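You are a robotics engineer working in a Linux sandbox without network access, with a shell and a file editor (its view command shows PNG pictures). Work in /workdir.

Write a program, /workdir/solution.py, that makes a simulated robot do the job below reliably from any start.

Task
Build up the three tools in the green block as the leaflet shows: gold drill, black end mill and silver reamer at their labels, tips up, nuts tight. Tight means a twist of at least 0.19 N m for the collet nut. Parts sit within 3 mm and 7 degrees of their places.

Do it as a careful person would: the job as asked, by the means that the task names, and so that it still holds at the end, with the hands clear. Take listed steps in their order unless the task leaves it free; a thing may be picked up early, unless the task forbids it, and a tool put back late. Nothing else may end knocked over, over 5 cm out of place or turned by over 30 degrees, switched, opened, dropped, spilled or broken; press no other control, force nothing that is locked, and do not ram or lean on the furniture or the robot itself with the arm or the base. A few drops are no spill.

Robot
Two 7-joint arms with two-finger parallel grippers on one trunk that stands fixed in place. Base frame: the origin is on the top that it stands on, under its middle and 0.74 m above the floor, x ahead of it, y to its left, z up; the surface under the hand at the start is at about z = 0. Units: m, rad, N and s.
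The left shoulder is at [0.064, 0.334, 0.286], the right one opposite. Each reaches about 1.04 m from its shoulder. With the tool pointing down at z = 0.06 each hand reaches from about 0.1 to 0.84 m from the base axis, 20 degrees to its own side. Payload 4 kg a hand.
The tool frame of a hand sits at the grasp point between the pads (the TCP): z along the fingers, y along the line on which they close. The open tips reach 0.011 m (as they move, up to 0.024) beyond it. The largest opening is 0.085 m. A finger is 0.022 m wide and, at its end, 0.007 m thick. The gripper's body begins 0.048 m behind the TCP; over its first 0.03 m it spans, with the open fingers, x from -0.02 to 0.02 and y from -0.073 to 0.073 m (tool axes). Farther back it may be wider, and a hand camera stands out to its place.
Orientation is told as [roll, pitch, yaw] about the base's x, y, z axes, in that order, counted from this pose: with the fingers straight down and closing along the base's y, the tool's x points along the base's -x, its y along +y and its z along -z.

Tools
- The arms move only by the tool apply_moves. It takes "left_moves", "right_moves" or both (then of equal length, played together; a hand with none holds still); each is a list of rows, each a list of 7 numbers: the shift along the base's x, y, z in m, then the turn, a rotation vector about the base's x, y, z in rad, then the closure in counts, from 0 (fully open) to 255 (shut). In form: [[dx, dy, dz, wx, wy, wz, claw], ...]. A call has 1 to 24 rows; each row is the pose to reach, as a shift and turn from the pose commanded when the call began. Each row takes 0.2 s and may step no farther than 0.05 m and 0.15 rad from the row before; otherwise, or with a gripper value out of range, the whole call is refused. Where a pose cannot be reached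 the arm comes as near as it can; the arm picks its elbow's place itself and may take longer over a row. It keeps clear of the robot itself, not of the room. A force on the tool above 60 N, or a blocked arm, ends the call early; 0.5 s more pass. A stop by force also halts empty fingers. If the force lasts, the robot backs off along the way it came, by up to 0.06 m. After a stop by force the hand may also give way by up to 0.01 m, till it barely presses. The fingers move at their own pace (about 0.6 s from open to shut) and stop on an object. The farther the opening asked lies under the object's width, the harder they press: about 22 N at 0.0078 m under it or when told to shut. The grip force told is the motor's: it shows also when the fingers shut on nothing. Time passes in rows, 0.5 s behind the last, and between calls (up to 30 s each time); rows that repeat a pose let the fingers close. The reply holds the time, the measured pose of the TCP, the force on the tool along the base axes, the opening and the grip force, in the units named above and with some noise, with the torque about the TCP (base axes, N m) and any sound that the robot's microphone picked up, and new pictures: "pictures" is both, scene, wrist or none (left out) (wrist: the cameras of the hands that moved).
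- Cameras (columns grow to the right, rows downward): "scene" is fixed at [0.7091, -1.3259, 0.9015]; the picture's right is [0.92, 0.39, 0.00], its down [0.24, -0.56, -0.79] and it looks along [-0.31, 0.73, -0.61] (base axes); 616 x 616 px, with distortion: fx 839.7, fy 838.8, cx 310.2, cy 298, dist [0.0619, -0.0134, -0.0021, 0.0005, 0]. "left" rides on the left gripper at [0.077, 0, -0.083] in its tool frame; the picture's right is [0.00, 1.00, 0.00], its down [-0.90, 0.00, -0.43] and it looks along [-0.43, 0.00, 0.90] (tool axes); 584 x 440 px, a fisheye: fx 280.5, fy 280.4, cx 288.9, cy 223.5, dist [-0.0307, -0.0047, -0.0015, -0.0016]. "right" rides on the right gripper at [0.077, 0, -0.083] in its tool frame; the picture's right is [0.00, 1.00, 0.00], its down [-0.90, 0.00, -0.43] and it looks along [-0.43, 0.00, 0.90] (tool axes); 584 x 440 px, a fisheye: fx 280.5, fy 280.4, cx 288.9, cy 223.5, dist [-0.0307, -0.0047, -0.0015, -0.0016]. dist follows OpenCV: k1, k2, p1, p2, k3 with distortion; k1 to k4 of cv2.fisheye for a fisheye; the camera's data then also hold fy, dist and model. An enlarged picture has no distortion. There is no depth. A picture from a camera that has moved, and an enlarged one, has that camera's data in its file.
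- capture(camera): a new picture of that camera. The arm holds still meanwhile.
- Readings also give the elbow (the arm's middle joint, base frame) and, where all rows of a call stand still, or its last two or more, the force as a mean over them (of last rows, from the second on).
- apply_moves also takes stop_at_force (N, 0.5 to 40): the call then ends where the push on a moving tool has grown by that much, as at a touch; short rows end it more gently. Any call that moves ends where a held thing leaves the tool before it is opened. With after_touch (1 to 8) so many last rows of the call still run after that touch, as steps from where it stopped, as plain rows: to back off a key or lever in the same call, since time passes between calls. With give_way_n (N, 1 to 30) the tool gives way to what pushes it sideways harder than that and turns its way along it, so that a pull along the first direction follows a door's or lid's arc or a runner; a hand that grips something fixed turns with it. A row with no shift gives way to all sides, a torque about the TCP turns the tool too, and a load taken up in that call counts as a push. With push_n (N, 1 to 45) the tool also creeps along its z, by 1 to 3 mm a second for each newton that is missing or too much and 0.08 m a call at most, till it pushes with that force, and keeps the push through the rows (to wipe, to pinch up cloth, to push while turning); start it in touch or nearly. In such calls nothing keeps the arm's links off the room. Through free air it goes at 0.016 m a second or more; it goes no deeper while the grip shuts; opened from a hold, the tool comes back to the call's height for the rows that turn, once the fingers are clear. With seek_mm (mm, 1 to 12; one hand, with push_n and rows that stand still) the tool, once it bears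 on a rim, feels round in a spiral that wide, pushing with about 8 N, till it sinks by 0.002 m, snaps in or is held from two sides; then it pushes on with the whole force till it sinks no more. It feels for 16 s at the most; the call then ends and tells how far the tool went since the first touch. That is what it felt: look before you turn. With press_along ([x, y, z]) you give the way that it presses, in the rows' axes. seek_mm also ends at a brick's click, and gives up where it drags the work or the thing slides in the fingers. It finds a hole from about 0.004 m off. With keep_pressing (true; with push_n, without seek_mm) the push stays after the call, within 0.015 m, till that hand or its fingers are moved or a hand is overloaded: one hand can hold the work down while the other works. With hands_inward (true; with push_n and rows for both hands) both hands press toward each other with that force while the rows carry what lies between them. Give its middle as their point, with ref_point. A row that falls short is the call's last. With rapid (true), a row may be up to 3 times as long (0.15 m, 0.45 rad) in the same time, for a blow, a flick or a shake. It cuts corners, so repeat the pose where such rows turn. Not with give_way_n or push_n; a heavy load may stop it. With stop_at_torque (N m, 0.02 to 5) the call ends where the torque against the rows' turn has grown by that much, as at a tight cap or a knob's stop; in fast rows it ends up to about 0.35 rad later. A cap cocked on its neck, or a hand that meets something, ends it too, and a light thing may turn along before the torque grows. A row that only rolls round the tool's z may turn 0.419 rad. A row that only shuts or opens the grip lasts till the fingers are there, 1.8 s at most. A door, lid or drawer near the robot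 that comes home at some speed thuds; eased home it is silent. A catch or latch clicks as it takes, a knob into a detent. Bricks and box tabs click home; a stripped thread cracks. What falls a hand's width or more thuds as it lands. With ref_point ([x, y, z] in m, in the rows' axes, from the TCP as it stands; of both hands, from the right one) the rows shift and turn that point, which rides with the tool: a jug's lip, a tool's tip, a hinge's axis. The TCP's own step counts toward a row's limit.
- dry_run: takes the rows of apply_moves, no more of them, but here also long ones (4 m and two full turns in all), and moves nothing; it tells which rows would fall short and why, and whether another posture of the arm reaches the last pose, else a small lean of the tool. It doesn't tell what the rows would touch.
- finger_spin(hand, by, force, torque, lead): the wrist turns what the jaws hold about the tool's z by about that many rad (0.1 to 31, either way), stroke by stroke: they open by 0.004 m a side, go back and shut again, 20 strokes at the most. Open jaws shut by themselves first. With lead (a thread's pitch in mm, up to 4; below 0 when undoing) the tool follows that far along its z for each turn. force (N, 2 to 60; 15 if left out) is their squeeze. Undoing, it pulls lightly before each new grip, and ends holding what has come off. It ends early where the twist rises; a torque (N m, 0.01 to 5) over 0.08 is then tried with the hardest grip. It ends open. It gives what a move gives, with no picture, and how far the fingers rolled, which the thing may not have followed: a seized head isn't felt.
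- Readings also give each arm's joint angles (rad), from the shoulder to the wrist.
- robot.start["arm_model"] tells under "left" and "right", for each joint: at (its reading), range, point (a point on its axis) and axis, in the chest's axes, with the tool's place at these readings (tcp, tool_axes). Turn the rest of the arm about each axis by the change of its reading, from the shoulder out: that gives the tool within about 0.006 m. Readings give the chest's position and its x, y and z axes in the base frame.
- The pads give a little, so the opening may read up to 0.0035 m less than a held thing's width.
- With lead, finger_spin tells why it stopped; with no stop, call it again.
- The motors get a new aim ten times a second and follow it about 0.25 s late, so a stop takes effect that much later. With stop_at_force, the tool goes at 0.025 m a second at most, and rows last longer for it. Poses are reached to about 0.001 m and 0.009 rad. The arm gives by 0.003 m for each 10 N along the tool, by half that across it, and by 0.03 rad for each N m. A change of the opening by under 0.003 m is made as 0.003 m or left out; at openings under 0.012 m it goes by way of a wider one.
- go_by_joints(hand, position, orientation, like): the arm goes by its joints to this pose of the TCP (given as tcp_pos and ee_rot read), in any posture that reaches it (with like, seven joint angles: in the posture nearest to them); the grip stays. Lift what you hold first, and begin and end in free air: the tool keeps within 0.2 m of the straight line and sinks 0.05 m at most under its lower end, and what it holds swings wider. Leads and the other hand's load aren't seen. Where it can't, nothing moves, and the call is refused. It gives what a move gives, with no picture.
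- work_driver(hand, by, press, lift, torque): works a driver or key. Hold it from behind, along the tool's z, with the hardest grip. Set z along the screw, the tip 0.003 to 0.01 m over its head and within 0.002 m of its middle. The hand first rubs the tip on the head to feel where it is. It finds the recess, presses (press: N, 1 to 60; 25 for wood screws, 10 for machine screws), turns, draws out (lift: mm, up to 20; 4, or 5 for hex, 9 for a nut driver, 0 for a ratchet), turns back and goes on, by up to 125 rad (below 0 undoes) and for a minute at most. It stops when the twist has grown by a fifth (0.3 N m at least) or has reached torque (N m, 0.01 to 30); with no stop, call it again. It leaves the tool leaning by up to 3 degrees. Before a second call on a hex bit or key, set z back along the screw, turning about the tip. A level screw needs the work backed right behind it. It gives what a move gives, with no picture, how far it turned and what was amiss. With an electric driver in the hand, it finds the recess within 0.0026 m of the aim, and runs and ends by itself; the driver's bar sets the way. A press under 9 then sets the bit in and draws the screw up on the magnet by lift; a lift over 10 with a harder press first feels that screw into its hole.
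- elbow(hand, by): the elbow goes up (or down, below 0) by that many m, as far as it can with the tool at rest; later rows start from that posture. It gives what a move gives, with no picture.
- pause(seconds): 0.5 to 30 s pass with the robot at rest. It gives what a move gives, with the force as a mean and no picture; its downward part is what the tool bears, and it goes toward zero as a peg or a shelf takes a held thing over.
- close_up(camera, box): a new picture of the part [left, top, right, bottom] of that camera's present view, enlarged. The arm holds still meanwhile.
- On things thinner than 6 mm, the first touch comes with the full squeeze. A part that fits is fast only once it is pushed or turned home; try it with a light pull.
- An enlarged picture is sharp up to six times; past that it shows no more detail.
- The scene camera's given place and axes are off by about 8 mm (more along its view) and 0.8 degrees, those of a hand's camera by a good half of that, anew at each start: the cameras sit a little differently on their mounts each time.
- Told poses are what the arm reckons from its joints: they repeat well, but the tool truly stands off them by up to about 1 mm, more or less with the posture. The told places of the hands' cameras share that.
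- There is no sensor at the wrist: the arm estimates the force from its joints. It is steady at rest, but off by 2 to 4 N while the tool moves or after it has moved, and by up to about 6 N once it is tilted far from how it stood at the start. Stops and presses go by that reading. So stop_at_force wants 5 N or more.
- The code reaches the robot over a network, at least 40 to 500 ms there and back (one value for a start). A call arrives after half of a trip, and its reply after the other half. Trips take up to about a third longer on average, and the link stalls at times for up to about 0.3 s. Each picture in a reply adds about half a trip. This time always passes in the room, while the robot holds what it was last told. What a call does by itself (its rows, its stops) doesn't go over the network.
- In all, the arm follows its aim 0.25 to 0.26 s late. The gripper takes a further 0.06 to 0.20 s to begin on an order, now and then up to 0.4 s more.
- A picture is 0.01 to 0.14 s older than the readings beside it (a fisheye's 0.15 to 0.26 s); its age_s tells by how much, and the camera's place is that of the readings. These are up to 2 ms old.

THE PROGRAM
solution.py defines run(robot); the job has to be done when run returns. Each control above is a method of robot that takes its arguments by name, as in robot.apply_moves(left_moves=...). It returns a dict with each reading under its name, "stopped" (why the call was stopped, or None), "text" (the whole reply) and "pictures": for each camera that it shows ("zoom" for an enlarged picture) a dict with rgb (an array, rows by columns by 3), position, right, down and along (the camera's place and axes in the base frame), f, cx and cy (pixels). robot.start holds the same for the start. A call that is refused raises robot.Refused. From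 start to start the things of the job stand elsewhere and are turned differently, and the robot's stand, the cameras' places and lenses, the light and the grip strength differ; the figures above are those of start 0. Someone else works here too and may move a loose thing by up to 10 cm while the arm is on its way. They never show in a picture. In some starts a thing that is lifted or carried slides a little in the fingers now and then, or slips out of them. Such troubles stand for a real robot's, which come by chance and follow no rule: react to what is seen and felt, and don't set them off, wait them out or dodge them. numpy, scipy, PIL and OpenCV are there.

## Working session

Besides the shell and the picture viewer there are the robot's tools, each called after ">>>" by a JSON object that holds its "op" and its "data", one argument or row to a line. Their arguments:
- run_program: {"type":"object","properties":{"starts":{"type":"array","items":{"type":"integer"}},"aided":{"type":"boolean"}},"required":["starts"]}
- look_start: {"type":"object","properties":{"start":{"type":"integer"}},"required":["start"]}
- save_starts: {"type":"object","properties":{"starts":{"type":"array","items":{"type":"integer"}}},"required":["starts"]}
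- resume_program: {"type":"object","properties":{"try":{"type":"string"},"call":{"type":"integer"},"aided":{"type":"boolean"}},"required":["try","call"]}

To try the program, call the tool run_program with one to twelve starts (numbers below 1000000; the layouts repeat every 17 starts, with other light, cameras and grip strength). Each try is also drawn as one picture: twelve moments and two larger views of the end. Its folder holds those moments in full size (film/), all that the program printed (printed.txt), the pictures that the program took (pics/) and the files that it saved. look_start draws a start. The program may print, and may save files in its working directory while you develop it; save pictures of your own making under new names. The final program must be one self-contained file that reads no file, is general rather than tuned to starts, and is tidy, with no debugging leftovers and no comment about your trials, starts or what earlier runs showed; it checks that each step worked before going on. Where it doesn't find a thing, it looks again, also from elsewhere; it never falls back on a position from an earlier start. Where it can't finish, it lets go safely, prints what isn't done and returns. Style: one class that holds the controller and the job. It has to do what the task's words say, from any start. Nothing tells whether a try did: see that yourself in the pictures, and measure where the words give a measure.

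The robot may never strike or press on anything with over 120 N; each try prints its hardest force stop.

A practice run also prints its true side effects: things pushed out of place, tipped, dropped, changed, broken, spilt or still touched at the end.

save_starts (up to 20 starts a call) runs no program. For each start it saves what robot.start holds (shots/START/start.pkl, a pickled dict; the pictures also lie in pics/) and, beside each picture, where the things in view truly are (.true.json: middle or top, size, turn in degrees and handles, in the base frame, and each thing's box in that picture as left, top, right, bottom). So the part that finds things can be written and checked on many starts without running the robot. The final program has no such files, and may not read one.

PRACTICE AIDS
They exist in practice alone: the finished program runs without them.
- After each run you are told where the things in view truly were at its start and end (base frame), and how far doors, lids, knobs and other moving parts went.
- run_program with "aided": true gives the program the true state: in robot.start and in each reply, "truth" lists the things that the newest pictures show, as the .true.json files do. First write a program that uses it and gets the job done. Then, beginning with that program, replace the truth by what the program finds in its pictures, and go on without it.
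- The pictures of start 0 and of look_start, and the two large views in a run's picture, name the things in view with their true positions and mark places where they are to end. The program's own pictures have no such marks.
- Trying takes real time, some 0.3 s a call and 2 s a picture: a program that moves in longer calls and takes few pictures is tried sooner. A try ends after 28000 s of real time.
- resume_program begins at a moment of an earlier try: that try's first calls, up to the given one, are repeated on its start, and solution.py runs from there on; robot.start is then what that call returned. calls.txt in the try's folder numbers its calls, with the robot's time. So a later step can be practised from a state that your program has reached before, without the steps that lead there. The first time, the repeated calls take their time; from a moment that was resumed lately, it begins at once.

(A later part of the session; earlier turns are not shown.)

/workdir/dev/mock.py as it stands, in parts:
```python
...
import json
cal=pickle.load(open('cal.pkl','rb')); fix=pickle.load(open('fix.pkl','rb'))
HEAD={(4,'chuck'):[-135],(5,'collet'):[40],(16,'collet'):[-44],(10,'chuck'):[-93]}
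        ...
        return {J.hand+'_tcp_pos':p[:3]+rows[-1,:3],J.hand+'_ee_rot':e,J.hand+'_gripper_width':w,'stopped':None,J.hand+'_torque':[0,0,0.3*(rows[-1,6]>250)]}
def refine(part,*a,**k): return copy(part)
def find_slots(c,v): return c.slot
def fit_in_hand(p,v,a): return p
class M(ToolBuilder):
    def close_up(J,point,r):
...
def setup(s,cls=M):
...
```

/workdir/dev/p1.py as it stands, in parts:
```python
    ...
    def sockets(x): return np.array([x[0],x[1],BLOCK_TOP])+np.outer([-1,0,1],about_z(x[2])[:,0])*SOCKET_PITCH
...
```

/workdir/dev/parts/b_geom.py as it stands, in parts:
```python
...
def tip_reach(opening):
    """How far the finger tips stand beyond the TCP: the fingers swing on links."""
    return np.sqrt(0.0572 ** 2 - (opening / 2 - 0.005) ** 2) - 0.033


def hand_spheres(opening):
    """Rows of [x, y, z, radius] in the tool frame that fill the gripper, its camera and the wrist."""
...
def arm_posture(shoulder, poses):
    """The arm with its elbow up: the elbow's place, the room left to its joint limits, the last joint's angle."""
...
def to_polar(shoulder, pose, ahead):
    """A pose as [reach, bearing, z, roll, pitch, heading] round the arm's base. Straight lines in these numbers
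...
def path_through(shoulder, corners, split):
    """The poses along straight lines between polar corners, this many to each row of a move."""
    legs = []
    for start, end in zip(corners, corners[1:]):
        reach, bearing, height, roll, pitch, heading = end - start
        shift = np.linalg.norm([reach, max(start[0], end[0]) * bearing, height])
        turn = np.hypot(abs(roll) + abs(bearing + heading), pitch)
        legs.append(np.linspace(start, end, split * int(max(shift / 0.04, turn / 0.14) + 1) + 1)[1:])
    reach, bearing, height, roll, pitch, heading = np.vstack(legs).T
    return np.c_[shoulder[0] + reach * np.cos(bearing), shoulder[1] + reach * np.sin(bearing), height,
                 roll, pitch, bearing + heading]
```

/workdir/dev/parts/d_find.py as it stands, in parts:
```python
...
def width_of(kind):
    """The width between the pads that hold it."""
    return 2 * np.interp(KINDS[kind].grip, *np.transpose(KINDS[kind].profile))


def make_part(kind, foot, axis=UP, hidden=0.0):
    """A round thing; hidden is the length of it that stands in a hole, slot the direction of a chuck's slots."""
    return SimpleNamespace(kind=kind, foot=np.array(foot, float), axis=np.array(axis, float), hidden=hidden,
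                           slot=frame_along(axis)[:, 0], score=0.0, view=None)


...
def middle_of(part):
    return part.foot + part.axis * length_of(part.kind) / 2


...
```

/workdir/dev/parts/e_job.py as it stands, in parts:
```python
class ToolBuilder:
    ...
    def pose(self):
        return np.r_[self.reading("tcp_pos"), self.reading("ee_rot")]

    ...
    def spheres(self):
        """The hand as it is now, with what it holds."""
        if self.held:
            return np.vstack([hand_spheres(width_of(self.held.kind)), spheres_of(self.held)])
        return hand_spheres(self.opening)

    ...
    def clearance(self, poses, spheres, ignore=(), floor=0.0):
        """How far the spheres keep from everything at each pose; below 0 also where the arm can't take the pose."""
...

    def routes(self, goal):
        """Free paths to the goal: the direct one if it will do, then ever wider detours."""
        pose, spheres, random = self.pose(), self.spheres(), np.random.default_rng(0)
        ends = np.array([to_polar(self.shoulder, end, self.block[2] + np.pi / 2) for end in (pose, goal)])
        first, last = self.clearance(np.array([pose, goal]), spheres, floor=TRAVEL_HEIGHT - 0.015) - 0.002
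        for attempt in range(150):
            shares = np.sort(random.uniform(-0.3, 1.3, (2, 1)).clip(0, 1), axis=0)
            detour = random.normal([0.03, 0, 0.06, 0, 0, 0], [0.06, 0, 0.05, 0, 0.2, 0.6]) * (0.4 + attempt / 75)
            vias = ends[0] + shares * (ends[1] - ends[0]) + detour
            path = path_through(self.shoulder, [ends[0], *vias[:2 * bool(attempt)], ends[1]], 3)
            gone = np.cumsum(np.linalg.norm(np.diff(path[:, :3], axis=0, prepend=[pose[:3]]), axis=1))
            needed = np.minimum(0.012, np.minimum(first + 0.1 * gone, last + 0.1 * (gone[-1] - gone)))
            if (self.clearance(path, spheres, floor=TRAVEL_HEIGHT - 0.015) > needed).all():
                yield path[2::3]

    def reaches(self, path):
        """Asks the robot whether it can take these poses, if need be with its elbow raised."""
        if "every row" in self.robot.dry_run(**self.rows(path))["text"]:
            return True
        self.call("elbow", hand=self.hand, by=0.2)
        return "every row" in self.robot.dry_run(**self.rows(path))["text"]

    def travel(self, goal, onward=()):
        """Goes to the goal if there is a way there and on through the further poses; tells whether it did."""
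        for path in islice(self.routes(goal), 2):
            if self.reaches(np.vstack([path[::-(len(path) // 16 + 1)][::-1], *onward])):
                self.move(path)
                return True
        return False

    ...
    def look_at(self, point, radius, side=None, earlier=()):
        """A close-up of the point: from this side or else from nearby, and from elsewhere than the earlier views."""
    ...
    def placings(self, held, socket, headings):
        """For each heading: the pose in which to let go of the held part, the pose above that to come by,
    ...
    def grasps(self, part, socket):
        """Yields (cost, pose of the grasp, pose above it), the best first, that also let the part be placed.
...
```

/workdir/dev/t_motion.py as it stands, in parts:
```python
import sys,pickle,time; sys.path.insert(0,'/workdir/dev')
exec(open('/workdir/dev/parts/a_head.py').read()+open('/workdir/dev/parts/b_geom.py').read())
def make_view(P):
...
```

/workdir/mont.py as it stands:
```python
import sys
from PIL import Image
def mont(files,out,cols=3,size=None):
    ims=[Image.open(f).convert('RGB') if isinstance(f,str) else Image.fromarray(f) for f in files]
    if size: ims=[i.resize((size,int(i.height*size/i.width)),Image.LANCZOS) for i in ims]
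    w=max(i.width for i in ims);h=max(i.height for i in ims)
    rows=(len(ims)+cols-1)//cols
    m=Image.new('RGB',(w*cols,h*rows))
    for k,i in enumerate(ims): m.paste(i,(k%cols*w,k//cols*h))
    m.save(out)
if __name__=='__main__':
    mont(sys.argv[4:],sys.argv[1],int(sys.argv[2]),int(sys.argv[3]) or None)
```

```bash
cd /workdir/dev && python3 - <<'E'
import re
s=open('mock.py').read()
s=s.replace("def refine(part,*a,**k): return copy(part)\ndef find_slots(c,v): return c.slot\ndef fit_in_hand(p,v,a): return p\n","import common\ncommon.refine=lambda part,*a,**k: copy(part)\ncommon.find_slots=lambda c,v: c.slot\ncommon.fit_in_hand=lambda p,v,a: p\n")
open('mock.py','w').write(s)
E
cat > q.py <<'E'
from mock import *
J=setup(1); so=J.sockets[0]
for p in J.loose:
    if p.kind=='chuck':
        G=list(islice(J.grasps(p,so),3)); print(p.foot,len(G),G[:1])
        sp=hand_spheres(width_of('chuck')+PLAY)
        held=make_part('chuck',[0,0,tip_reach(.032)-.02+.091],[0,0,-1])
        print(J.placings(held,so,np.radians(np.arange(0,360,30))))
        break
E
python3 q.py
```

```text
[ 0.379 -0.169  0.   ] 3 [(np.float64(0.8921240201472282), array([ 0.3788, -0.1705,  0.0937, -0.    , -0.5236,  1.4137]), array([ 0.3788, -0.1705,  0.139 , -0.    , -0.5236,  1.4137]))]
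(array([[ 0.2974, -0.2683,  0.1081,  0.    ,  0.    ,  0.    ],
       [ 0.2974, -0.2683,  0.1081,  0.    ,  0.    ,  0.5236],
       [ 0.2974, -0.2683,  0.1081,  0.    ,  0.    ,  1.0472],
       [ 0.2974, -0.2683,  0.1081,  0.    ,  0.    ,  1.5708],
       [ 0.2974, -0.2683,  0.1081,  0.    ,  0.    ,  2.0944],
       [ 0.2974, -0.2683,  0.1081,  0.    ,  0.    ,  2.618 ],
       [ 0.2974, -0.2683,  0.1081,  0.    ,  0.    ,  3.1416],
       [ 0.2974, -0.2683,  0.1081,  0.    ,  0.    ,  3.6652],
       [ 0.2974, -0.2683,  0.1081,  0.    ,  0.    ,  4.1888],
       [ 0.2974, -0.2683,  0.1081,  0.    ,  0.    ,  4.7124],
       [ 0.2974, -0.2683,  0.1081,  0.    ,  0.    ,  5.236 ],
       [ 0.2974, -0.2683,  0.1081,  0.    ,  0.    ,  5.7596]]), array([[ 0.2974, -0.2683,  0.2211,  0.    ,  0.    ,  0.    ],
       [ 0.2974, -0.2683,  0.2211,  0.    ,  0.    ,  0.5236],
       [ 0.2974, -0.2683,  0.2211,  0.    ,  0.    ,  1.0472],
       [ 0.2974, -0.2683,  0.2211,  0.    ,  0.    ,  1.5708],
       [ 0.2974, -0.2683,  0.2211,  0.    ,  0.    ,  2.0944],
       [ 0.2974, -0.2683,  0.2211,  0.    ,  0.    ,  2.618 ],
       [ 0.2974, -0.2683,  0.2211,  0.    ,  0.    ,  3.1416],
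       [ 0.2974, -0.2683,  0.2211,  0.    ,  0.    ,  3.6652],
       [ 0.2974, -0.2683,  0.2211,  0.    ,  0.    ,  4.1888],
       [ 0.2974, -0.2683,  0.2211,  0.    ,  0.    ,  4.7124],
       [ 0.2974, -0.2683,  0.2211,  0.    ,  0.    ,  5.236 ],
       [ 0.2974, -0.2683,  0.2211,  0.    ,  0.    ,  5.7596]]), array([-0.0037, -0.0022,  0.014 ,  0.014 ,  0.0151,  0.0151,  0.014 ,  0.014 ,  0.014 ,  0.014 ,  0.0151,  0.0151]))
```

```bash
cd /workdir/dev && cat > q.py <<'E'
from mock import *
J=setup(1); so=J.sockets[0]
for p in J.loose:
    if p.kind=='chuck':
        J.opening=width_of('chuck')+PLAY
        G=list(islice(J.grasps(p,so),18)); print(p.foot,len(G))
        for c,g,a in G[::3]:
            print(round(c,2),g,J.clearance(np.array([J.pose(),a]),J.spheres(),floor=TRAVEL_HEIGHT-.015),len(list(islice(J.routes(a),2))))
E
python3 q.py; sed -i 's/^    for p in J.loose:$/    for p in J.loose*LOOK:/; s/^cal=pickle/LOOK=int(os.environ.get("LOOK",0))\ncal=pickle/' mock.py; python3 mock.py 1
```

```text
[ 0.379 -0.169  0.   ] 18
0.89 [ 0.3788 -0.1705  0.0937 -0.     -0.5236  1.4137] [0.2078 0.015 ] 2
0.63 [ 0.3799 -0.1712  0.093  -0.     -0.8727  1.9373] [0.2078 0.015 ] 2
1.03 [ 0.3781 -0.1745  0.1006 -0.     -0.5236  1.4137] [0.2078 0.015 ] 2
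0.59 [ 0.38   -0.1715  0.0926 -0.     -1.0472  1.9373] [0.2078 0.015 ] 2
0.83 [ 0.3808 -0.171   0.0926 -0.     -1.0472  2.2864] [0.2078 0.015 ] 2
1.15 [ 0.3779 -0.1761  0.0995 -0.     -0.6981  1.4137] [0.2078 0.015 ] 2
[ 0.238 -0.038  0.   ] 18
-0.49 [ 0.238  -0.038   0.0941 -0.      0.      1.8326] [0.2078 0.015 ] 0
-0.48 [ 0.238  -0.038   0.0941 -0.      0.      2.3562] [0.2078 0.015 ] 1
-0.47 [ 0.238  -0.038   0.0941 -0.      0.      2.8798] [0.2078 0.015 ] 1
-0.47 [ 0.238  -0.038   0.0941  0.      0.     -3.0543] [0.2078 0.015 ] 1
-0.46 [ 0.238  -0.038   0.0941  0.      0.     -2.5307] [0.2078 0.015 ] 1
-0.44 [ 0.238  -0.038   0.0941  0.      0.     -2.0071] [0.2078 0.015 ] 0
[ 0.15  -0.195  0.   ] 18
-0.08 [ 0.1508 -0.1942  0.0939 -0.     -0.3491 -2.3562] [0.2078 0.015 ] 2
-0.05 [ 0.151  -0.1945  0.0939 -0.     -0.3491 -2.7053] [0.2078 0.015 ] 2
0.03 [ 0.1511 -0.1949  0.0939 -0.     -0.3491 -3.0543] [0.2078 0.015 ] 2
0.07 [ 0.1516 -0.1949  0.0937 -0.     -0.5236 -3.0543] [0.2078 0.015 ] 2
0.07 [ 0.1514 -0.1943  0.0937 -0.     -0.5236 -2.7053] [0.2078 0.015 ] 2
0.08 [ 0.1509 -0.1937  0.0937 -0.     -0.5236 -2.1817] [0.2078 0.015 ] 2
== start 1 right
  looks: sim 0 cpu 0
  +0.00 chuck at [ 0.24 -0.04] tilt 0 rp [-0.  0.] lean 0 gap 33.6  drop -0.0 room 0.029 slot 0 [sim 34 cpu 3.5]
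  -0.10 chuck at [ 0.15 -0.2 ] tilt 0 rp [ -0. -20.] lean -20 gap 14.3  drop -0.0 room 0.053 slot 0 [sim 30 cpu 0.9]
  +0.10 chuck at [ 0.38 -0.17] tilt 0 rp [ -0. -30.] lean -30 gap 34.7  drop -0.0 room 0.015 slot 0 [sim 30 cpu 0.3]
  +0.00 collet at [ 0.29 -0.15] tilt 0 rp [ 0. -0.] lean -0 gap 10.8  drop 4.5 room 0.041 [sim 28 cpu 1.2]
  -0.10 collet at [ 0.25 -0.43] tilt 0 rp [  0. -10.] lean -10 gap 19.9  drop 6.1 room 0.063 [sim 31 cpu 1.0]
  +0.10 collet at [ 0.22 -0.34] tilt 0 rp [ -0. -20.] lean -20 gap 12.2  drop 7.5 room 0.078 [sim 29 cpu 0.7]
  +0.00 mill at [ 0.5  -0.53] tilt 0 rp [-0.  0.] lean 0 gap 18.9  drop 0.0 room 0.056 [sim 28 cpu 0.5]
  -0.10 drill at [ 0.43 -0.55] tilt 0 rp [-0.  0.] lean 0 gap 20.7  drop 0.0 room 0.031 [sim 29 cpu 0.5]
  +0.10 reamer at [ 0.36 -0.57] tilt 0 rp [-0.  0.] lean 0 gap 23.1  drop 0.0 room 0.060 [sim 29 cpu 0.5]
  +0.00 nut at [ 0.52 -0.58] tilt 0 rp [-0.  0.] lean 0 gap 4.9  drop 0.0 room 0.042 stroke lean 0 n 21 [sim 64 cpu 1.4]
  -0.10 nut at [ 0.45 -0.6 ] tilt 0 rp [-0.  0.] lean 0 gap 4.9  drop 0.0 room 0.016 stroke lean 0 n 21 [sim 69 cpu 1.3]
  +0.10 nut at [ 0.38 -0.62] tilt 0 rp [0. 0.] lean 0 gap 4.9  drop 0.0 room 0.053 stroke lean 0 n 21 [sim 68 cpu 1.1]
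  total sim 470 calls 185
```

```bash
cd /workdir/dev && python3 - <<'E'
s=open('parts/e_job.py').read()
a=s.index("    def routes(self, goal):"); b=s.index("    def reaches(self, path):")
new='''    def routes(self, goal):
        """Free paths to the goal: the direct one if it will do, else by corners that grow out from both ends."""
        spheres, random, floor = self.spheres(), np.random.default_rng(0), TRAVEL_HEIGHT - 0.015
        poses = np.array([self.pose(), goal])
        ends = np.array([to_polar(self.shoulder, pose, self.block[2] + np.pi / 2) for pose in poses])
        margins = self.clearance(poses, spheres, floor=floor) - 0.002

        def free(start, end):
            path = path_through(self.shoulder, [start, end], 3)
            needed = margins + 0.1 * np.linalg.norm(path[:, None, :3] - poses[:, :3], axis=-1)
            return (self.clearance(path, spheres, floor=floor) > needed.min(1).clip(max=0.012)).all()

        if free(*ends):
            yield path_through(self.shoulder, ends, 1)
        trees = [[end] for end in ends[:, None].tolist()]
        for spread in np.geomspace(0.4, 2.5, 120):
            corner = ends[0] + random.uniform(-0.2, 1.2, 6).clip(0, 1) * (ends[1] - ends[0])
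            corner += spread * random.normal([0, 0, 0.04, 0, 0, 0], [0.06, 0.05, 0.04, 0, 0.15, 0.4])
            if not free(corner, corner):
                continue
            links = []
            for tree in trees:
                tree.sort(key=lambda chain: np.linalg.norm((chain[-1] - corner) * [4, 1, 4, 1, 1, 0.3]) + 0.1 * len(chain))
                links.append(next((chain for chain in tree[:2] if free(chain[-1], corner)), []))
                tree += [links[-1] + [corner]] * bool(links[-1])
            if all(links):
                yield path_through(self.shoulder, np.array([*links[0], corner, *links[1][::-1]]), 1)

'''
s=s[:a]+new+s[b:]
open('parts/e_job.py','w').write(s)
s=open('parts/b_geom.py').read()
s=s.replace("    for start, end in zip(corners, corners[1:]):\n        reach, bearing, height, roll, pitch, heading = end - start","    for start, end in zip(corners, corners[1:]):\n        reach, bearing, height, roll, pitch, heading = np.subtract(end, start)")
open('parts/b_geom.py','w').write(s)
E
python3 q.py; LOOK=1 python3 mock.py 1
```

```text
[ 0.379 -0.169  0.   ] 18
0.89 [ 0.3788 -0.1705  0.0937 -0.     -0.5236  1.4137] [0.2078 0.015 ] 2
0.63 [ 0.3799 -0.1712  0.093  -0.     -0.8727  1.9373] [0.2078 0.015 ] 2
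1.03 [ 0.3781 -0.1745  0.1006 -0.     -0.5236  1.4137] [0.2078 0.015 ] 2
0.59 [ 0.38   -0.1715  0.0926 -0.     -1.0472  1.9373] [0.2078 0.015 ] 2
0.83 [ 0.3808 -0.171   0.0926 -0.     -1.0472  2.2864] [0.2078 0.015 ] 2
1.15 [ 0.3779 -0.1761  0.0995 -0.     -0.6981  1.4137] [0.2078 0.015 ] 2
[ 0.238 -0.038  0.   ] 18
-0.49 [ 0.238  -0.038   0.0941 -0.      0.      1.8326] [0.2078 0.015 ] 2
-0.48 [ 0.238  -0.038   0.0941 -0.      0.      2.3562] [0.2078 0.015 ] 2
-0.47 [ 0.238  -0.038   0.0941 -0.      0.      2.8798] [0.2078 0.015 ] 2
-0.47 [ 0.238  -0.038   0.0941  0.      0.     -3.0543] [0.2078 0.015 ] 2
-0.46 [ 0.238  -0.038   0.0941  0.      0.     -2.5307] [0.2078 0.015 ] 2
-0.44 [ 0.238  -0.038   0.0941  0.      0.     -2.0071] [0.2078 0.015 ] 2
[ 0.15  -0.195  0.   ] 18
-0.08 [ 0.1508 -0.1942  0.0939 -0.     -0.3491 -2.3562] [0.2078 0.015 ] 2
-0.05 [ 0.151  -0.1945  0.0939 -0.     -0.3491 -2.7053] [0.2078 0.015 ] 2
0.03 [ 0.1511 -0.1949  0.0939 -0.     -0.3491 -3.0543] [0.2078 0.015 ] 2
0.07 [ 0.1516 -0.1949  0.0937 -0.     -0.5236 -3.0543] [0.2078 0.015 ] 2
0.07 [ 0.1514 -0.1943  0.0937 -0.     -0.5236 -2.7053] [0.2078 0.015 ] 2
0.08 [ 0.1509 -0.1937  0.0937 -0.     -0.5236 -2.1817] [0.2078 0.015 ] 2
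== start 1 right
  looks: sim 38 cpu 4
  +0.00 chuck at [ 0.24 -0.04] tilt 0 rp [0. 0.] lean 0 gap 45.9  drop -0.0 room 0.029 slot 0 [sim 38 cpu 1.8]
  -0.10 chuck at [ 0.15 -0.2 ] tilt 0 rp [ -0. -20.] lean -20 gap 14.3  drop -0.0 room 0.053 slot 0 [sim 33 cpu 0.9]
  +0.10 chuck at [ 0.38 -0.17] tilt 0 rp [ -0. -30.] lean -30 gap 34.7  drop -0.0 room 0.015 slot 0 [sim 30 cpu 0.3]
  +0.00 collet at [ 0.29 -0.15] tilt 0 rp [ 0. -0.] lean -0 gap 10.8  drop 4.5 room 0.041 [sim 28 cpu 1.2]
  -0.10 collet at [ 0.25 -0.43] tilt 0 rp [  0. -10.] lean -10 gap 19.9  drop 6.1 room 0.063 [sim 30 cpu 1.1]
  +0.10 collet at [ 0.22 -0.34] tilt 0 rp [ -0. -20.] lean -20 gap 12.2  drop 7.5 room 0.078 [sim 29 cpu 0.7]
  +0.00 mill at [ 0.5  -0.53] tilt 0 rp [-0.  0.] lean 0 gap 18.9  drop 0.0 room 0.056 [sim 28 cpu 0.5]
  -0.10 drill at [ 0.43 -0.55] tilt 0 rp [-0.  0.] lean 0 gap 20.7  drop 0.0 room 0.031 [sim 29 cpu 0.5]
  +0.10 reamer at [ 0.36 -0.57] tilt 0 rp [-0.  0.] lean 0 gap 23.1  drop 0.0 room 0.060 [sim 29 cpu 0.6]
  +0.00 nut at [ 0.52 -0.58] tilt 0 rp [-0.  0.] lean 0 gap 4.9  drop 0.0 room 0.042 stroke lean 0 n 21 [sim 64 cpu 1.4]
  -0.10 nut at [ 0.45 -0.6 ] tilt 0 rp [-0.  0.] lean 0 gap 4.9  drop 0.0 room 0.016 stroke lean 0 n 21 [sim 69 cpu 1.1]
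  +0.10 nut at [ 0.38 -0.62] tilt 0 rp [0. 0.] lean 0 gap 4.9  drop 0.0 room 0.053 stroke lean 0 n 21 [sim 68 cpu 1.2]
  total sim 514 calls 197
```

```bash
cd /workdir/dev && export LOOK=1 && (timeout 550 python3 mock.py 2 3 4 5 6 > o1.txt 2>&1 & timeout 550 python3 mock.py 7 9 10 12 13 16 > o2.txt 2>&1; wait); cat o1.txt o2.txt | grep -v "rp \[ *-\?0\. *-\?0\.\] lean -\?0 gap [0-9][0-9].* drop -\?0.0 .*[^n] \[sim" | cut -c1-170
```

```text
== start 2 right
  looks: sim 38 cpu 0
  -0.10 chuck at [ 0.24 -0.4 ] tilt 0 rp [  0. -10.] lean -10 gap 62.9  drop -0.0 room 0.047 slot 0 [sim 30 cpu 1.2]
  +0.10 chuck at [ 0.12 -0.27] tilt 0 rp [  0. -30.] lean -30 gap 20.8  drop -0.0 room 0.070 slot -0 [sim 30 cpu 0.8]
  +0.00 collet at [ 0.37 -0.58] tilt 0 rp [ 0. -0.] lean -0 gap 21.5  drop 4.5 room 0.052 [sim 30 cpu 1.1]
  -0.10 collet at [ 0.5  -0.71] tilt 0 rp [-0.  0.] lean 0 gap 21.5  drop 4.5 room 0.026 [sim 33 cpu 0.9]
  +0.10 collet at [ 0.38 -0.22] tilt 0 rp [0. 0.] lean 0 gap 17.0  drop 4.5 room 0.057 [sim 28 cpu 0.6]
  +0.00 nut at [ 0.61 -0.62] tilt 0 rp [-0.  0.] lean 0 gap 4.9  drop 0.0 room 0.050 stroke lean 0 n 21 [sim 64 cpu 1.4]
  -0.10 nut at [ 0.64 -0.55] tilt 0 rp [-0.  0.] lean 0 gap 4.9  drop 0.0 room 0.024 stroke lean 0 n 21 [sim 68 cpu 1.2]
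  +0.10 nut at [ 0.67 -0.49] tilt 0 rp [0. 0.] lean 0 gap 4.9  drop 0.0 room 0.055 stroke lean 0 n 21 [sim 68 cpu 1.2]
  total sim 507 calls 196
== start 3 left
  looks: sim 40 cpu 2
  +0.00 FAIL chuck the chuck is out of reach  
  -0.10 FAIL chuck the chuck is out of reach  
  +0.10 FAIL chuck the chuck is out of reach  
  +0.00 FAIL collet the collet is out of reach  
  -0.10 FAIL collet the collet is out of reach  
  +0.10 FAIL collet the collet is out of reach  
  -0.10 drill at [0.09 0.12] tilt 0 rp [ -0. -10.] lean -10 gap 17.8  drop 0.0 room 0.074 [sim 31 cpu 2.7]
  +0.10 reamer at [0.04 0.17] tilt 0 rp [ -0. -20.] lean -20 gap 15.9  drop -0.0 room 0.070 [sim 31 cpu 1.3]
  +0.00 nut at [0.11 0.03] tilt 0 rp [0. 0.] lean 0 gap 4.9  drop 0.0 room 0.041 stroke lean 0 n 21 [sim 66 cpu 2.2]
  -0.10 nut at [0.   0.13] tilt 0 rp [ 0. 10.] lean 10 gap 3.3  drop -0.0 room 0.039 stroke lean 0 n 21 [sim 80 cpu 2.3]
  +0.10 FAIL nut the nut is out of reach  
  total sim 291 calls 121
/workdir/dev/parts/e_job.py:550: UserWarning: Gimbal lock detected. Setting third angle to zero since it is not possible to uniquely determine all angles.
  self.take(min(parts, key=lambda part: next(self.grasps(part, socket), [np.inf])[0]), socket)
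/workdir/dev/parts/e_job.py:437: UserWarning: Gimbal lock detected. Setting third angle to zero since it is not possible to uniquely determine all angles.
  grasp = next((grasp for _, grasp, above in islice(self.grasps(part, socket), 0, 18, 3)
== start 4 right
  looks: sim 38 cpu 0
  +0.00 chuck at [ 0.19 -0.11] tilt 0 rp [  0. -10.] lean -10 gap 29.3  drop -0.0 room 0.034 slot 0 [sim 34 cpu 0.9]
  -0.10 chuck at [ 0.37 -0.25] tilt 0 rp [  0. -10.] lean -10 gap 56.7  drop -0.0 room 0.001 slot 0 [sim 34 cpu 0.3]
  +0.10 FAIL chuck the chuck is out of reach  
  +0.00 collet at [ 0.55 -0.41] tilt 0 rp [-0.  0.] lean 0 gap 21.5  drop 4.5 room 0.009 [sim 31 cpu 1.2]
  -0.10 collet at [ 0.22 -0.45] tilt 0 rp [ -0. -10.] lean -10 gap 19.9  drop 6.1 room 0.020 [sim 29 cpu 1.0]
  +0.10 collet at [ 0.17 -0.38] tilt 0 rp [  0. -30.] lean -30 gap 2.8  drop 8.6 room 0.065 [sim 30 cpu 0.7]
  -0.10 drill at [ 0.41 -0.59] tilt 0 rp [ -0. -10.] lean -10 gap 26.7  drop 0.0 room 0.032 [sim 30 cpu 0.3]
  +0.00 nut at [ 0.4  -0.68] tilt 0 rp [-0.  0.] lean 0 gap 4.9  drop 0.0 room 0.007 stroke lean -10 n 21 [sim 77 cpu 1.3]
  -0.10 nut at [ 0.45 -0.63] tilt 0 rp [ -0. -10.] lean -10 gap 3.3  drop 0.0 room 0.016 stroke lean -20 n 16 [sim 74 cpu 0.8]
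  +0.10 nut at [ 0.51 -0.58] tilt 0 rp [-0.  0.] lean 0 gap 4.9  drop 0.0 room 0.050 stroke lean 0 n 21 [sim 67 cpu 1.3]
  total sim 502 calls 190
== start 5 right
  looks: sim 32 cpu 0
  -0.10 chuck at [ 0.25 -0.43] tilt 0 rp [ -0. -10.] lean -10 gap 65.6  drop -0.0 room 0.028 slot 0 [sim 31 cpu 0.8]
  +0.10 chuck at [ 0.37 -0.18] tilt 0 rp [ -0. -10.] lean -10 gap 26.3  drop -0.0 room 0.054 slot 0 [sim 32 cpu 0.2]
  +0.00 collet at [ 0.41 -0.23] tilt 0 rp [ 0. -0.] lean -0 gap 21.4  drop 4.5 room 0.043 [sim 28 cpu 0.7]
  -0.10 collet at [ 0.34 -0.38] tilt 0 rp [ 0. -0.] lean -0 gap 1.6  drop 4.5 room 0.017 [sim 31 cpu 0.4]
  +0.10 FAIL collet the collet is out of reach  
  +0.00 nut at [ 0.5  -0.55] tilt 0 rp [-0. -0.] lean -0 gap 4.9  drop 0.0 room 0.041 stroke lean 0 n 21 [sim 66 cpu 1.5]
  -0.10 nut at [ 0.62 -0.48] tilt 0 rp [-0.  0.] lean 0 gap 4.9  drop 0.0 room 0.015 stroke lean 0 n 21 [sim 69 cpu 1.1]
  +0.10 nut at [ 0.56 -0.51] tilt 0 rp [0. 0.] lean 0 gap 4.9  drop 0.0 room 0.053 stroke lean 0 n 21 [sim 66 cpu 1.2]
  total sim 478 calls 188
== start 6 right
  looks: sim 43 cpu 2
  +0.10 chuck at [ 0.16 -0.36] tilt 0 rp [ -0. -30.] lean -30 gap 29.6  drop -0.0 room 0.070 slot 0 [sim 30 cpu 0.8]
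  +0.00 collet at [ 0.42 -0.66] tilt 0 rp [0. 0.] lean 0 gap 21.5  drop 4.5 room 0.044 [sim 31 cpu 1.1]
  -0.10 collet at [ 0.43 -0.36] tilt 0 rp [ 0. -0.] lean -0 gap 12.0  drop 4.5 room 0.018 [sim 29 cpu 0.7]
  +0.10 collet at [ 0.23 -0.35] tilt 0 rp [ -0. -20.] lean -20 gap 12.4  drop 7.5 room 0.080 [sim 29 cpu 0.8]
  +0.00 nut at [ 0.62 -0.5 ] tilt 0 rp [-0.  0.] lean 0 gap 4.9  drop -0.0 room 0.042 stroke lean 0 n 21 [sim 63 cpu 1.4]
  -0.10 nut at [ 0.58 -0.56] tilt 0 rp [-0.  0.] lean 0 gap 4.9  drop 0.0 room 0.015 stroke lean 0 n 21 [sim 69 cpu 1.1]
  +0.10 nut at [ 0.65 -0.44] tilt 0 rp [0. 0.] lean 0 gap 4.9  drop 0.0 room 0.053 stroke lean 0 n 21 [sim 67 cpu 1.2]
  total sim 512 calls 197
== start 7 left
  looks: sim 50 cpu 1
  -0.10 chuck at [0.25 0.43] tilt 0 rp [ -0. -10.] lean -10 gap 44.5  drop -0.0 room 0.051 slot 0 [sim 29 cpu 1.2]
  +0.10 chuck at [0.22 0.35] tilt 0 rp [  0. -20.] lean -20 gap 33.5  drop -0.0 room 0.045 slot 0 [sim 31 cpu 0.6]
  +0.00 collet at [ 0.18 -0.02] tilt 0 rp [-0. -0.] lean -0 gap 21.5  drop 4.5 room 0.043 [sim 31 cpu 1.1]
  -0.10 collet at [-0.1   0.16] tilt 0 rp [ -0. -10.] lean -10 gap 19.9  drop 6.1 room 0.070 [sim 41 cpu 2.6]
  +0.10 collet at [0.17 0.04] tilt 0 rp [-0.  0.] lean 0 gap 3.5  drop 0.0 room 0.018 [sim 31 cpu 0.8]
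  -0.10 drill at [0.1  0.13] tilt 0 rp [ -0. -10.] lean -10 gap 18.5  drop 0.0 room 0.074 [sim 29 cpu 0.8]
  +0.10 reamer at [0.05 0.18] tilt 0 rp [ -0. -20.] lean -20 gap 18.2  drop -0.0 room 0.076 [sim 31 cpu 0.5]
  +0.00 nut at [0.1  0.04] tilt 0 rp [0. 0.] lean 0 gap 3.7  drop 0.0 room 0.041 stroke lean 0 n 21 [sim 64 cpu 1.3]
  -0.10 nut at [0.05 0.09] tilt 0 rp [ 0. -0.] lean -0 gap 4.9  drop 0.0 room 0.051 stroke lean 0 n 21 [sim 64 cpu 1.1]
  +0.10 nut at [0.01 0.14] tilt 0 rp [ -0. -10.] lean -10 gap 3.3  drop 0.0 room 0.051 stroke lean 0 n 21 [sim 75 cpu 1.4]
  total sim 537 calls 203
== start 9 right
  looks: sim 34 cpu 0
  +0.00 chuck at [ 0.16 -0.33] tilt 0 rp [ -0. -30.] lean -30 gap 27.1  drop -0.0 room 0.080 slot 0 [sim 30 cpu 0.9]
  -0.10 chuck at [ 0.4  -0.21] tilt 73 rp [20. 21.] lean -50 gap 3.0  drop -0.0 room 0.057 slot 0 [sim 42 cpu 0.4]
  +0.10 chuck at [ 0.24 -0.06] tilt 73 rp [39. 14.] lean -50 gap 6.5  drop -0.0 room 0.033 slot 0 [sim 46 cpu 0.5]
  +0.00 collet at [ 0.66 -0.52] tilt 0 rp [0. 0.] lean 0 gap 21.5  drop 4.5 room 0.044 [sim 31 cpu 1.0]
  -0.10 collet at [ 0.36 -0.56] tilt 0 rp [ 0. -0.] lean -0 gap 21.5  drop 4.5 room 0.018 [sim 31 cpu 0.8]
  +0.10 collet at [ 0.24 -0.33] tilt 0 rp [  0. -20.] lean -20 gap 2.9  drop 7.5 room 0.078 [sim 28 cpu 0.6]
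  +0.00 nut at [ 0.49 -0.5 ] tilt 0 rp [-0.  0.] lean 0 gap 4.9  drop 0.0 room 0.041 stroke lean 0 n 21 [sim 63 cpu 1.4]
  -0.10 nut at [ 0.59 -0.4 ] tilt 0 rp [-0.  0.] lean 0 gap 4.9  drop -0.0 room 0.015 stroke lean 0 n 21 [sim 68 cpu 1.1]
  +0.10 nut at [ 0.54 -0.45] tilt 0 rp [0. 0.] lean 0 gap 4.9  drop 0.0 room 0.053 stroke lean 0 n 21 [sim 65 cpu 1.0]
  total sim 523 calls 198
== start 10 right
  looks: sim 37 cpu 0
  -0.10 chuck at [ 0.15 -0.31] tilt 0 rp [ -0. -30.] lean -30 gap 12.3  drop -0.0 room 0.061 slot 0 [sim 31 cpu 0.6]
  +0.10 chuck at [ 0.11 -0.18] tilt 73 rp [-64.   4.] lean -40 gap 4.3  drop -0.0 room 0.051 slot 0 [sim 42 cpu 0.2]
  +0.00 collet at [ 0.44 -0.68] tilt 0 rp [0. 0.] lean 0 gap 21.5  drop 4.5 room 0.043 [sim 32 cpu 1.2]
  -0.10 collet at [ 0.4 -0.2] tilt 0 rp [-0.  0.] lean 0 gap 21.5  drop 4.5 room 0.017 [sim 28 cpu 0.9]
  +0.10 collet at [ 0.27 -0.36] tilt 0 rp [  0. -10.] lean -10 gap 10.2  drop 6.1 room 0.066 [sim 28 cpu 0.9]
  +0.00 nut at [ 0.58 -0.5 ] tilt 0 rp [0. 0.] lean 0 gap 4.9  drop 0.0 room 0.041 stroke lean 0 n 21 [sim 64 cpu 1.4]
  -0.10 nut at [ 0.44 -0.55] tilt 0 rp [-0.  0.] lean 0 gap 4.9  drop 0.0 room 0.015 stroke lean 0 n 21 [sim 69 cpu 1.2]
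  +0.10 nut at [ 0.51 -0.52] tilt 0 rp [0. 0.] lean 0 gap 4.9  drop 0.0 room 0.053 stroke lean 0 n 21 [sim 66 cpu 1.2]
  total sim 513 calls 196
== start 12 right
  looks: sim 32 cpu 0
  -0.10 chuck at [ 0.16 -0.37] tilt 0 rp [ -0. -30.] lean -30 gap 35.1  drop -0.0 room 0.076 slot 0 [sim 31 cpu 1.0]
  +0.10 chuck at [ 0.14 -0.28] tilt 0 rp [ -0. -30.] lean -30 gap 15.6  drop -0.0 room 0.064 slot 0 [sim 31 cpu 0.7]
  +0.00 collet at [ 0.42 -0.22] tilt 0 rp [0. 0.] lean 0 gap 19.0  drop 4.5 room 0.044 [sim 29 cpu 1.1]
  -0.10 collet at [ 0.28 -0.54] tilt 0 rp [0. 0.] lean 0 gap 21.5  drop 4.5 room 0.017 [sim 30 cpu 0.9]
  +0.10 collet at [ 0.21 -0.43] tilt 0 rp [ -0. -20.] lean -20 gap 18.4  drop 7.5 room 0.079 [sim 30 cpu 0.8]
  +0.00 nut at [ 0.53 -0.58] tilt 0 rp [-0. -0.] lean -0 gap 4.9  drop 0.0 room 0.042 stroke lean 0 n 21 [sim 64 cpu 1.3]
  -0.10 nut at [ 0.56 -0.44] tilt 0 rp [-0. -0.] lean -0 gap 4.9  drop -0.0 room 0.015 stroke lean 0 n 21 [sim 68 cpu 1.1]
  +0.10 nut at [ 0.55 -0.52] tilt 0 rp [0. 0.] lean 0 gap 4.9  drop -0.0 room 0.053 stroke lean 0 n 21 [sim 66 cpu 1.1]
  total sim 498 calls 195
== start 13 right
  looks: sim 38 cpu 0
  -0.10 chuck at [ 0.37 -0.22] tilt 0 rp [ -0. -10.] lean -10 gap 27.7  drop -0.0 room 0.021 slot 0 [sim 36 cpu 0.8]
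  +0.10 chuck at [ 0.1  -0.24] tilt 0 rp [  0. -30.] lean -30 gap 23.9  drop -0.0 room 0.078 slot 0 [sim 31 cpu 0.7]
  +0.00 collet at [ 0.5  -0.36] tilt 0 rp [0. 0.] lean 0 gap 14.7  drop 4.5 room 0.043 [sim 29 cpu 1.1]
  -0.10 collet at [ 0.62 -0.55] tilt 0 rp [-0.  0.] lean 0 gap 21.5  drop 4.5 room 0.017 [sim 36 cpu 0.9]
  +0.10 collet at [ 0.53 -0.31] tilt 0 rp [ 0. -0.] lean -0 gap 21.5  drop 4.5 room 0.054 [sim 30 cpu 0.6]
  +0.00 nut at [ 0.52 -0.55] tilt 0 rp [0. 0.] lean 0 gap 4.9  drop 0.0 room 0.041 stroke lean 0 n 21 [sim 65 cpu 1.4]
  -0.10 nut at [ 0.56 -0.5 ] tilt 0 rp [-0.  0.] lean 0 gap 4.9  drop 0.0 room 0.015 stroke lean 0 n 21 [sim 71 cpu 1.0]
  +0.10 nut at [ 0.47 -0.61] tilt 0 rp [0. 0.] lean 0 gap 4.9  drop 0.0 room 0.047 stroke lean 0 n 21 [sim 68 cpu 1.1]
  total sim 521 calls 199
== start 16 left
  look chuck [0.411 0.5   0.   ] the camera can't be brought to look there
  looks: sim 36 cpu 6
  +0.10 chuck at [0.19 0.44] tilt 0 rp [  0. -20.] lean -20 gap 66.0  drop -0.0 room 0.041 slot 0 [sim 31 cpu 0.8]
  +0.00 collet at [0.34 0.28] tilt 0 rp [ 0. -0.] lean -0 gap 13.5  drop 4.5 room 0.037 [sim 29 cpu 0.9]
  -0.10 collet at [0.21 0.53] tilt 0 rp [ 0. -0.] lean -0 gap 21.5  drop 4.5 room 0.055 [sim 29 cpu 0.7]
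  +0.10 FAIL collet the collet is out of reach  
  -0.10 drill at [0.14 0.13] tilt 0 rp [ -0. -10.] lean -10 gap 19.0  drop 0.0 room 0.075 [sim 31 cpu 1.1]
  +0.10 reamer at [0.09 0.19] tilt 0 rp [ -0. -20.] lean -20 gap 19.4  drop 0.0 room 0.077 [sim 30 cpu 0.7]
  +0.00 nut at [0.14 0.04] tilt 0 rp [0. 0.] lean 0 gap 4.9  drop 0.0 room 0.035 stroke lean 0 n 21 [sim 67 cpu 1.9]
  -0.10 nut at [0.09 0.1 ] tilt 0 rp [ -0. -10.] lean -10 gap 3.3  drop 0.0 room 0.070 stroke lean 0 n 21 [sim 73 cpu 2.9]
  +0.10 nut at [0.05 0.15] tilt 0 rp [ -0. -20.] lean -20 gap 2.0  drop 0.0 room 0.060 stroke lean -10 n 16 [sim 75 cpu 1.0]
  total sim 502 calls 190
```

```bash
cd /workdir/dev && cat > q.py <<'E'
from mock import *
J=setup(3)
for p in J.loose:
    J.look_at(middle_of(p),.06); print(p.kind,p.foot,J.pose(),J.clearance(J.pose()[None],J.spheres(),floor=.1),arm_posture(J.shoulder,J.pose())[1:],to_polar(J.shoulder,J.pose(),J.block[2]+np.pi/2))
so=J.sockets[0]
for p in J.loose:
    if p.kind=='chuck':
        J.opening=width_of('chuck')+PLAY
        G=list(islice(J.grasps(p,so),18)); print(p.foot,len(G))
        for c,g,a in G[::6]:
            print(round(c,2),g,J.clearance(np.array([J.pose(),a]),J.spheres(),floor=TRAVEL_HEIGHT-.015),len(list(islice(J.routes(a),2))),to_polar(J.shoulder,a,J.block[2]+np.pi/2))
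E
python3 q.py
```

```text
chuck [0.235 0.366 0.   ] [ 0.2279  0.3538  0.1438  0.     -0.1745 -2.0944] [0.0321] (np.float64(0.014287724332759377), np.float64(0.5725154386872304)) [ 0.1696  0.1405  0.1438  0.     -0.1745  4.0483]
collet [0.197 0.427 0.   ] [ 0.1977  0.4297  0.1485  0.     -0.1745 -1.8326] [0.0369] (np.float64(0.022974072722115324), np.float64(0.4310540968391039)) [ 0.17    0.6265  0.1485  0.     -0.1745  3.8241]
drill [0.094 0.119 0.006] [ 0.084   0.129   0.1388  0.     -0.1745  2.3562] [0.0271] (np.float64(0.043912834090805986), np.float64(0.4324401559430838)) [ 0.2024 -1.4519  0.1388  0.     -0.1745  3.8081]
chuck [0.449 0.241 0.   ] [ 0.4353  0.2373  0.1438  0.     -0.1745 -2.8798] [0.0321] (np.float64(0.0761354682243478), np.float64(0.3907266781689533)) [ 0.3866 -0.242   0.1438  0.     -0.1745  3.6454]
collet [0.406 0.184 0.   ] [ 0.4306  0.1906  0.1461  0.     -0.3491 -2.8798] [0.0311] (np.float64(0.06777694843218258), np.float64(0.40780905520581645)) [ 0.396  -0.3598  0.1461  0.     -0.3491  3.7632]
mill [0.147 0.071 0.006] [ 0.137   0.081   0.1358  0.     -0.1745  2.3562] [0.0241] (np.float64(0.06458613373006207), np.float64(0.3344537528257223)) [ 0.2606 -1.2709  0.1358  0.     -0.1745  3.6271]
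chuck [0.247 0.516 0.   ] [ 0.2433  0.5023  0.1438  0.     -0.1745 -1.8326] [0.0321] (np.float64(0.0656072693367504), np.float64(0.38329505465498503)) [ 0.2516  0.7545  0.1438  0.     -0.1745  3.6961]
collet [0.181 0.33  0.   ] [ 0.198   0.3398  0.1848  0.     -0.1745 -2.618 ] [0.0407] (np.float64(0.028250691254969484), np.float64(0.28534239008265594)) [ 0.1384  0.0712  0.1848  0.     -0.1745  3.594 ]
reamer [0.042 0.168 0.006] [ 0.0433  0.1658  0.1418  0.     -0.3491  2.0944] [0.0289] (np.float64(0.048115542983226844), np.float64(0.2598401649787193)) [ 0.165  -1.6724  0.1418  0.     -0.3491  3.7667]
nut [0.002 0.126 0.024] [-0.0051  0.1382  0.1298  0.     -0.1745  2.0944] [0.0115] (np.float64(0.03440778093112562), np.float64(0.5454691613666959)) [ 0.2025 -1.8979  0.1298  0.     -0.1745  3.9923]
nut [0.055 0.077 0.024] [ 0.0577  0.0763  0.166   0.     -0.1745  2.8798] [0.0195] (np.float64(0.06403201319853612), np.float64(0.9738113817805514)) [ 0.2537 -1.5799  0.166   0.     -0.1745  4.4597]
nut [0.108 0.028 0.024] [ 0.0939  0.028   0.1298  0.     -0.1745  3.1416] [0.0117] (np.float64(0.054501275464083565), np.float64(1.0835918368227633)) [ 0.3039 -1.4591  0.1298  0.     -0.1745  4.6007]
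[0.235 0.366 0.   ] 18
-0.15 [ 0.2355  0.3661  0.0941 -0.     -0.1745 -2.9147] [0.0066 0.015 ] 2 [ 0.1792  0.203   0.1382 -0.     -0.1745  3.1655]
-0.13 [ 0.236   0.3662  0.0939 -0.     -0.3491 -2.9147] [0.0066 0.015 ] 2 [ 0.1797  0.203   0.1389 -0.     -0.3491  3.1655]
-0.1 [ 0.2355  0.3658  0.0941 -0.     -0.1745  2.6704] [0.0066 0.015 ] 2 [ 0.1791  0.201   0.1382 -0.     -0.1745  2.4694]
[0.449 0.241 0.   ] 18
-0.5 [ 0.449   0.241   0.0941  0.      0.     -2.2166] [0.0066 0.015 ] 0 [ 0.3991 -0.2249  0.1368  0.      0.      4.2915]
-0.49 [ 0.449   0.241   0.0941  0.      0.     -1.693 ] [0.0066 0.015 ] 0 [ 0.3991 -0.2249  0.1368  0.      0.      4.8151]
-0.48 [ 0.449   0.241   0.0941  0.     -0.     -1.1694] [0.0066 0.015 ] 0 [ 0.3991 -0.2249  0.1368  0.     -0.      5.3387]
[0.247 0.516 0.   ] 18
-0.48 [ 0.247   0.516   0.0941  0.      0.     -1.2915] [0.0066 0.015 ] 2 [0.2638 0.7827 0.1368 0.     0.     4.2089]
-0.47 [ 0.247   0.516   0.0941  0.      0.     -1.8151] [0.0066 0.015 ] 2 [0.2638 0.7827 0.1368 0.     0.     3.6853]
-0.46 [ 0.247   0.516   0.0941 -0.      0.     -2.3387] [0.0066 0.015 ] 0 [ 0.2638  0.7827  0.1368 -0.      0.      3.1617]
```

```bash
cd /workdir && python3 mont.py pics/m.png 2 616 shots/3/pics/000_scene.png shots/4/pics/000_scene.png shots/5/pics/000_scene.png shots/16/pics/000_scene.png
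```

```text
(no output)
```

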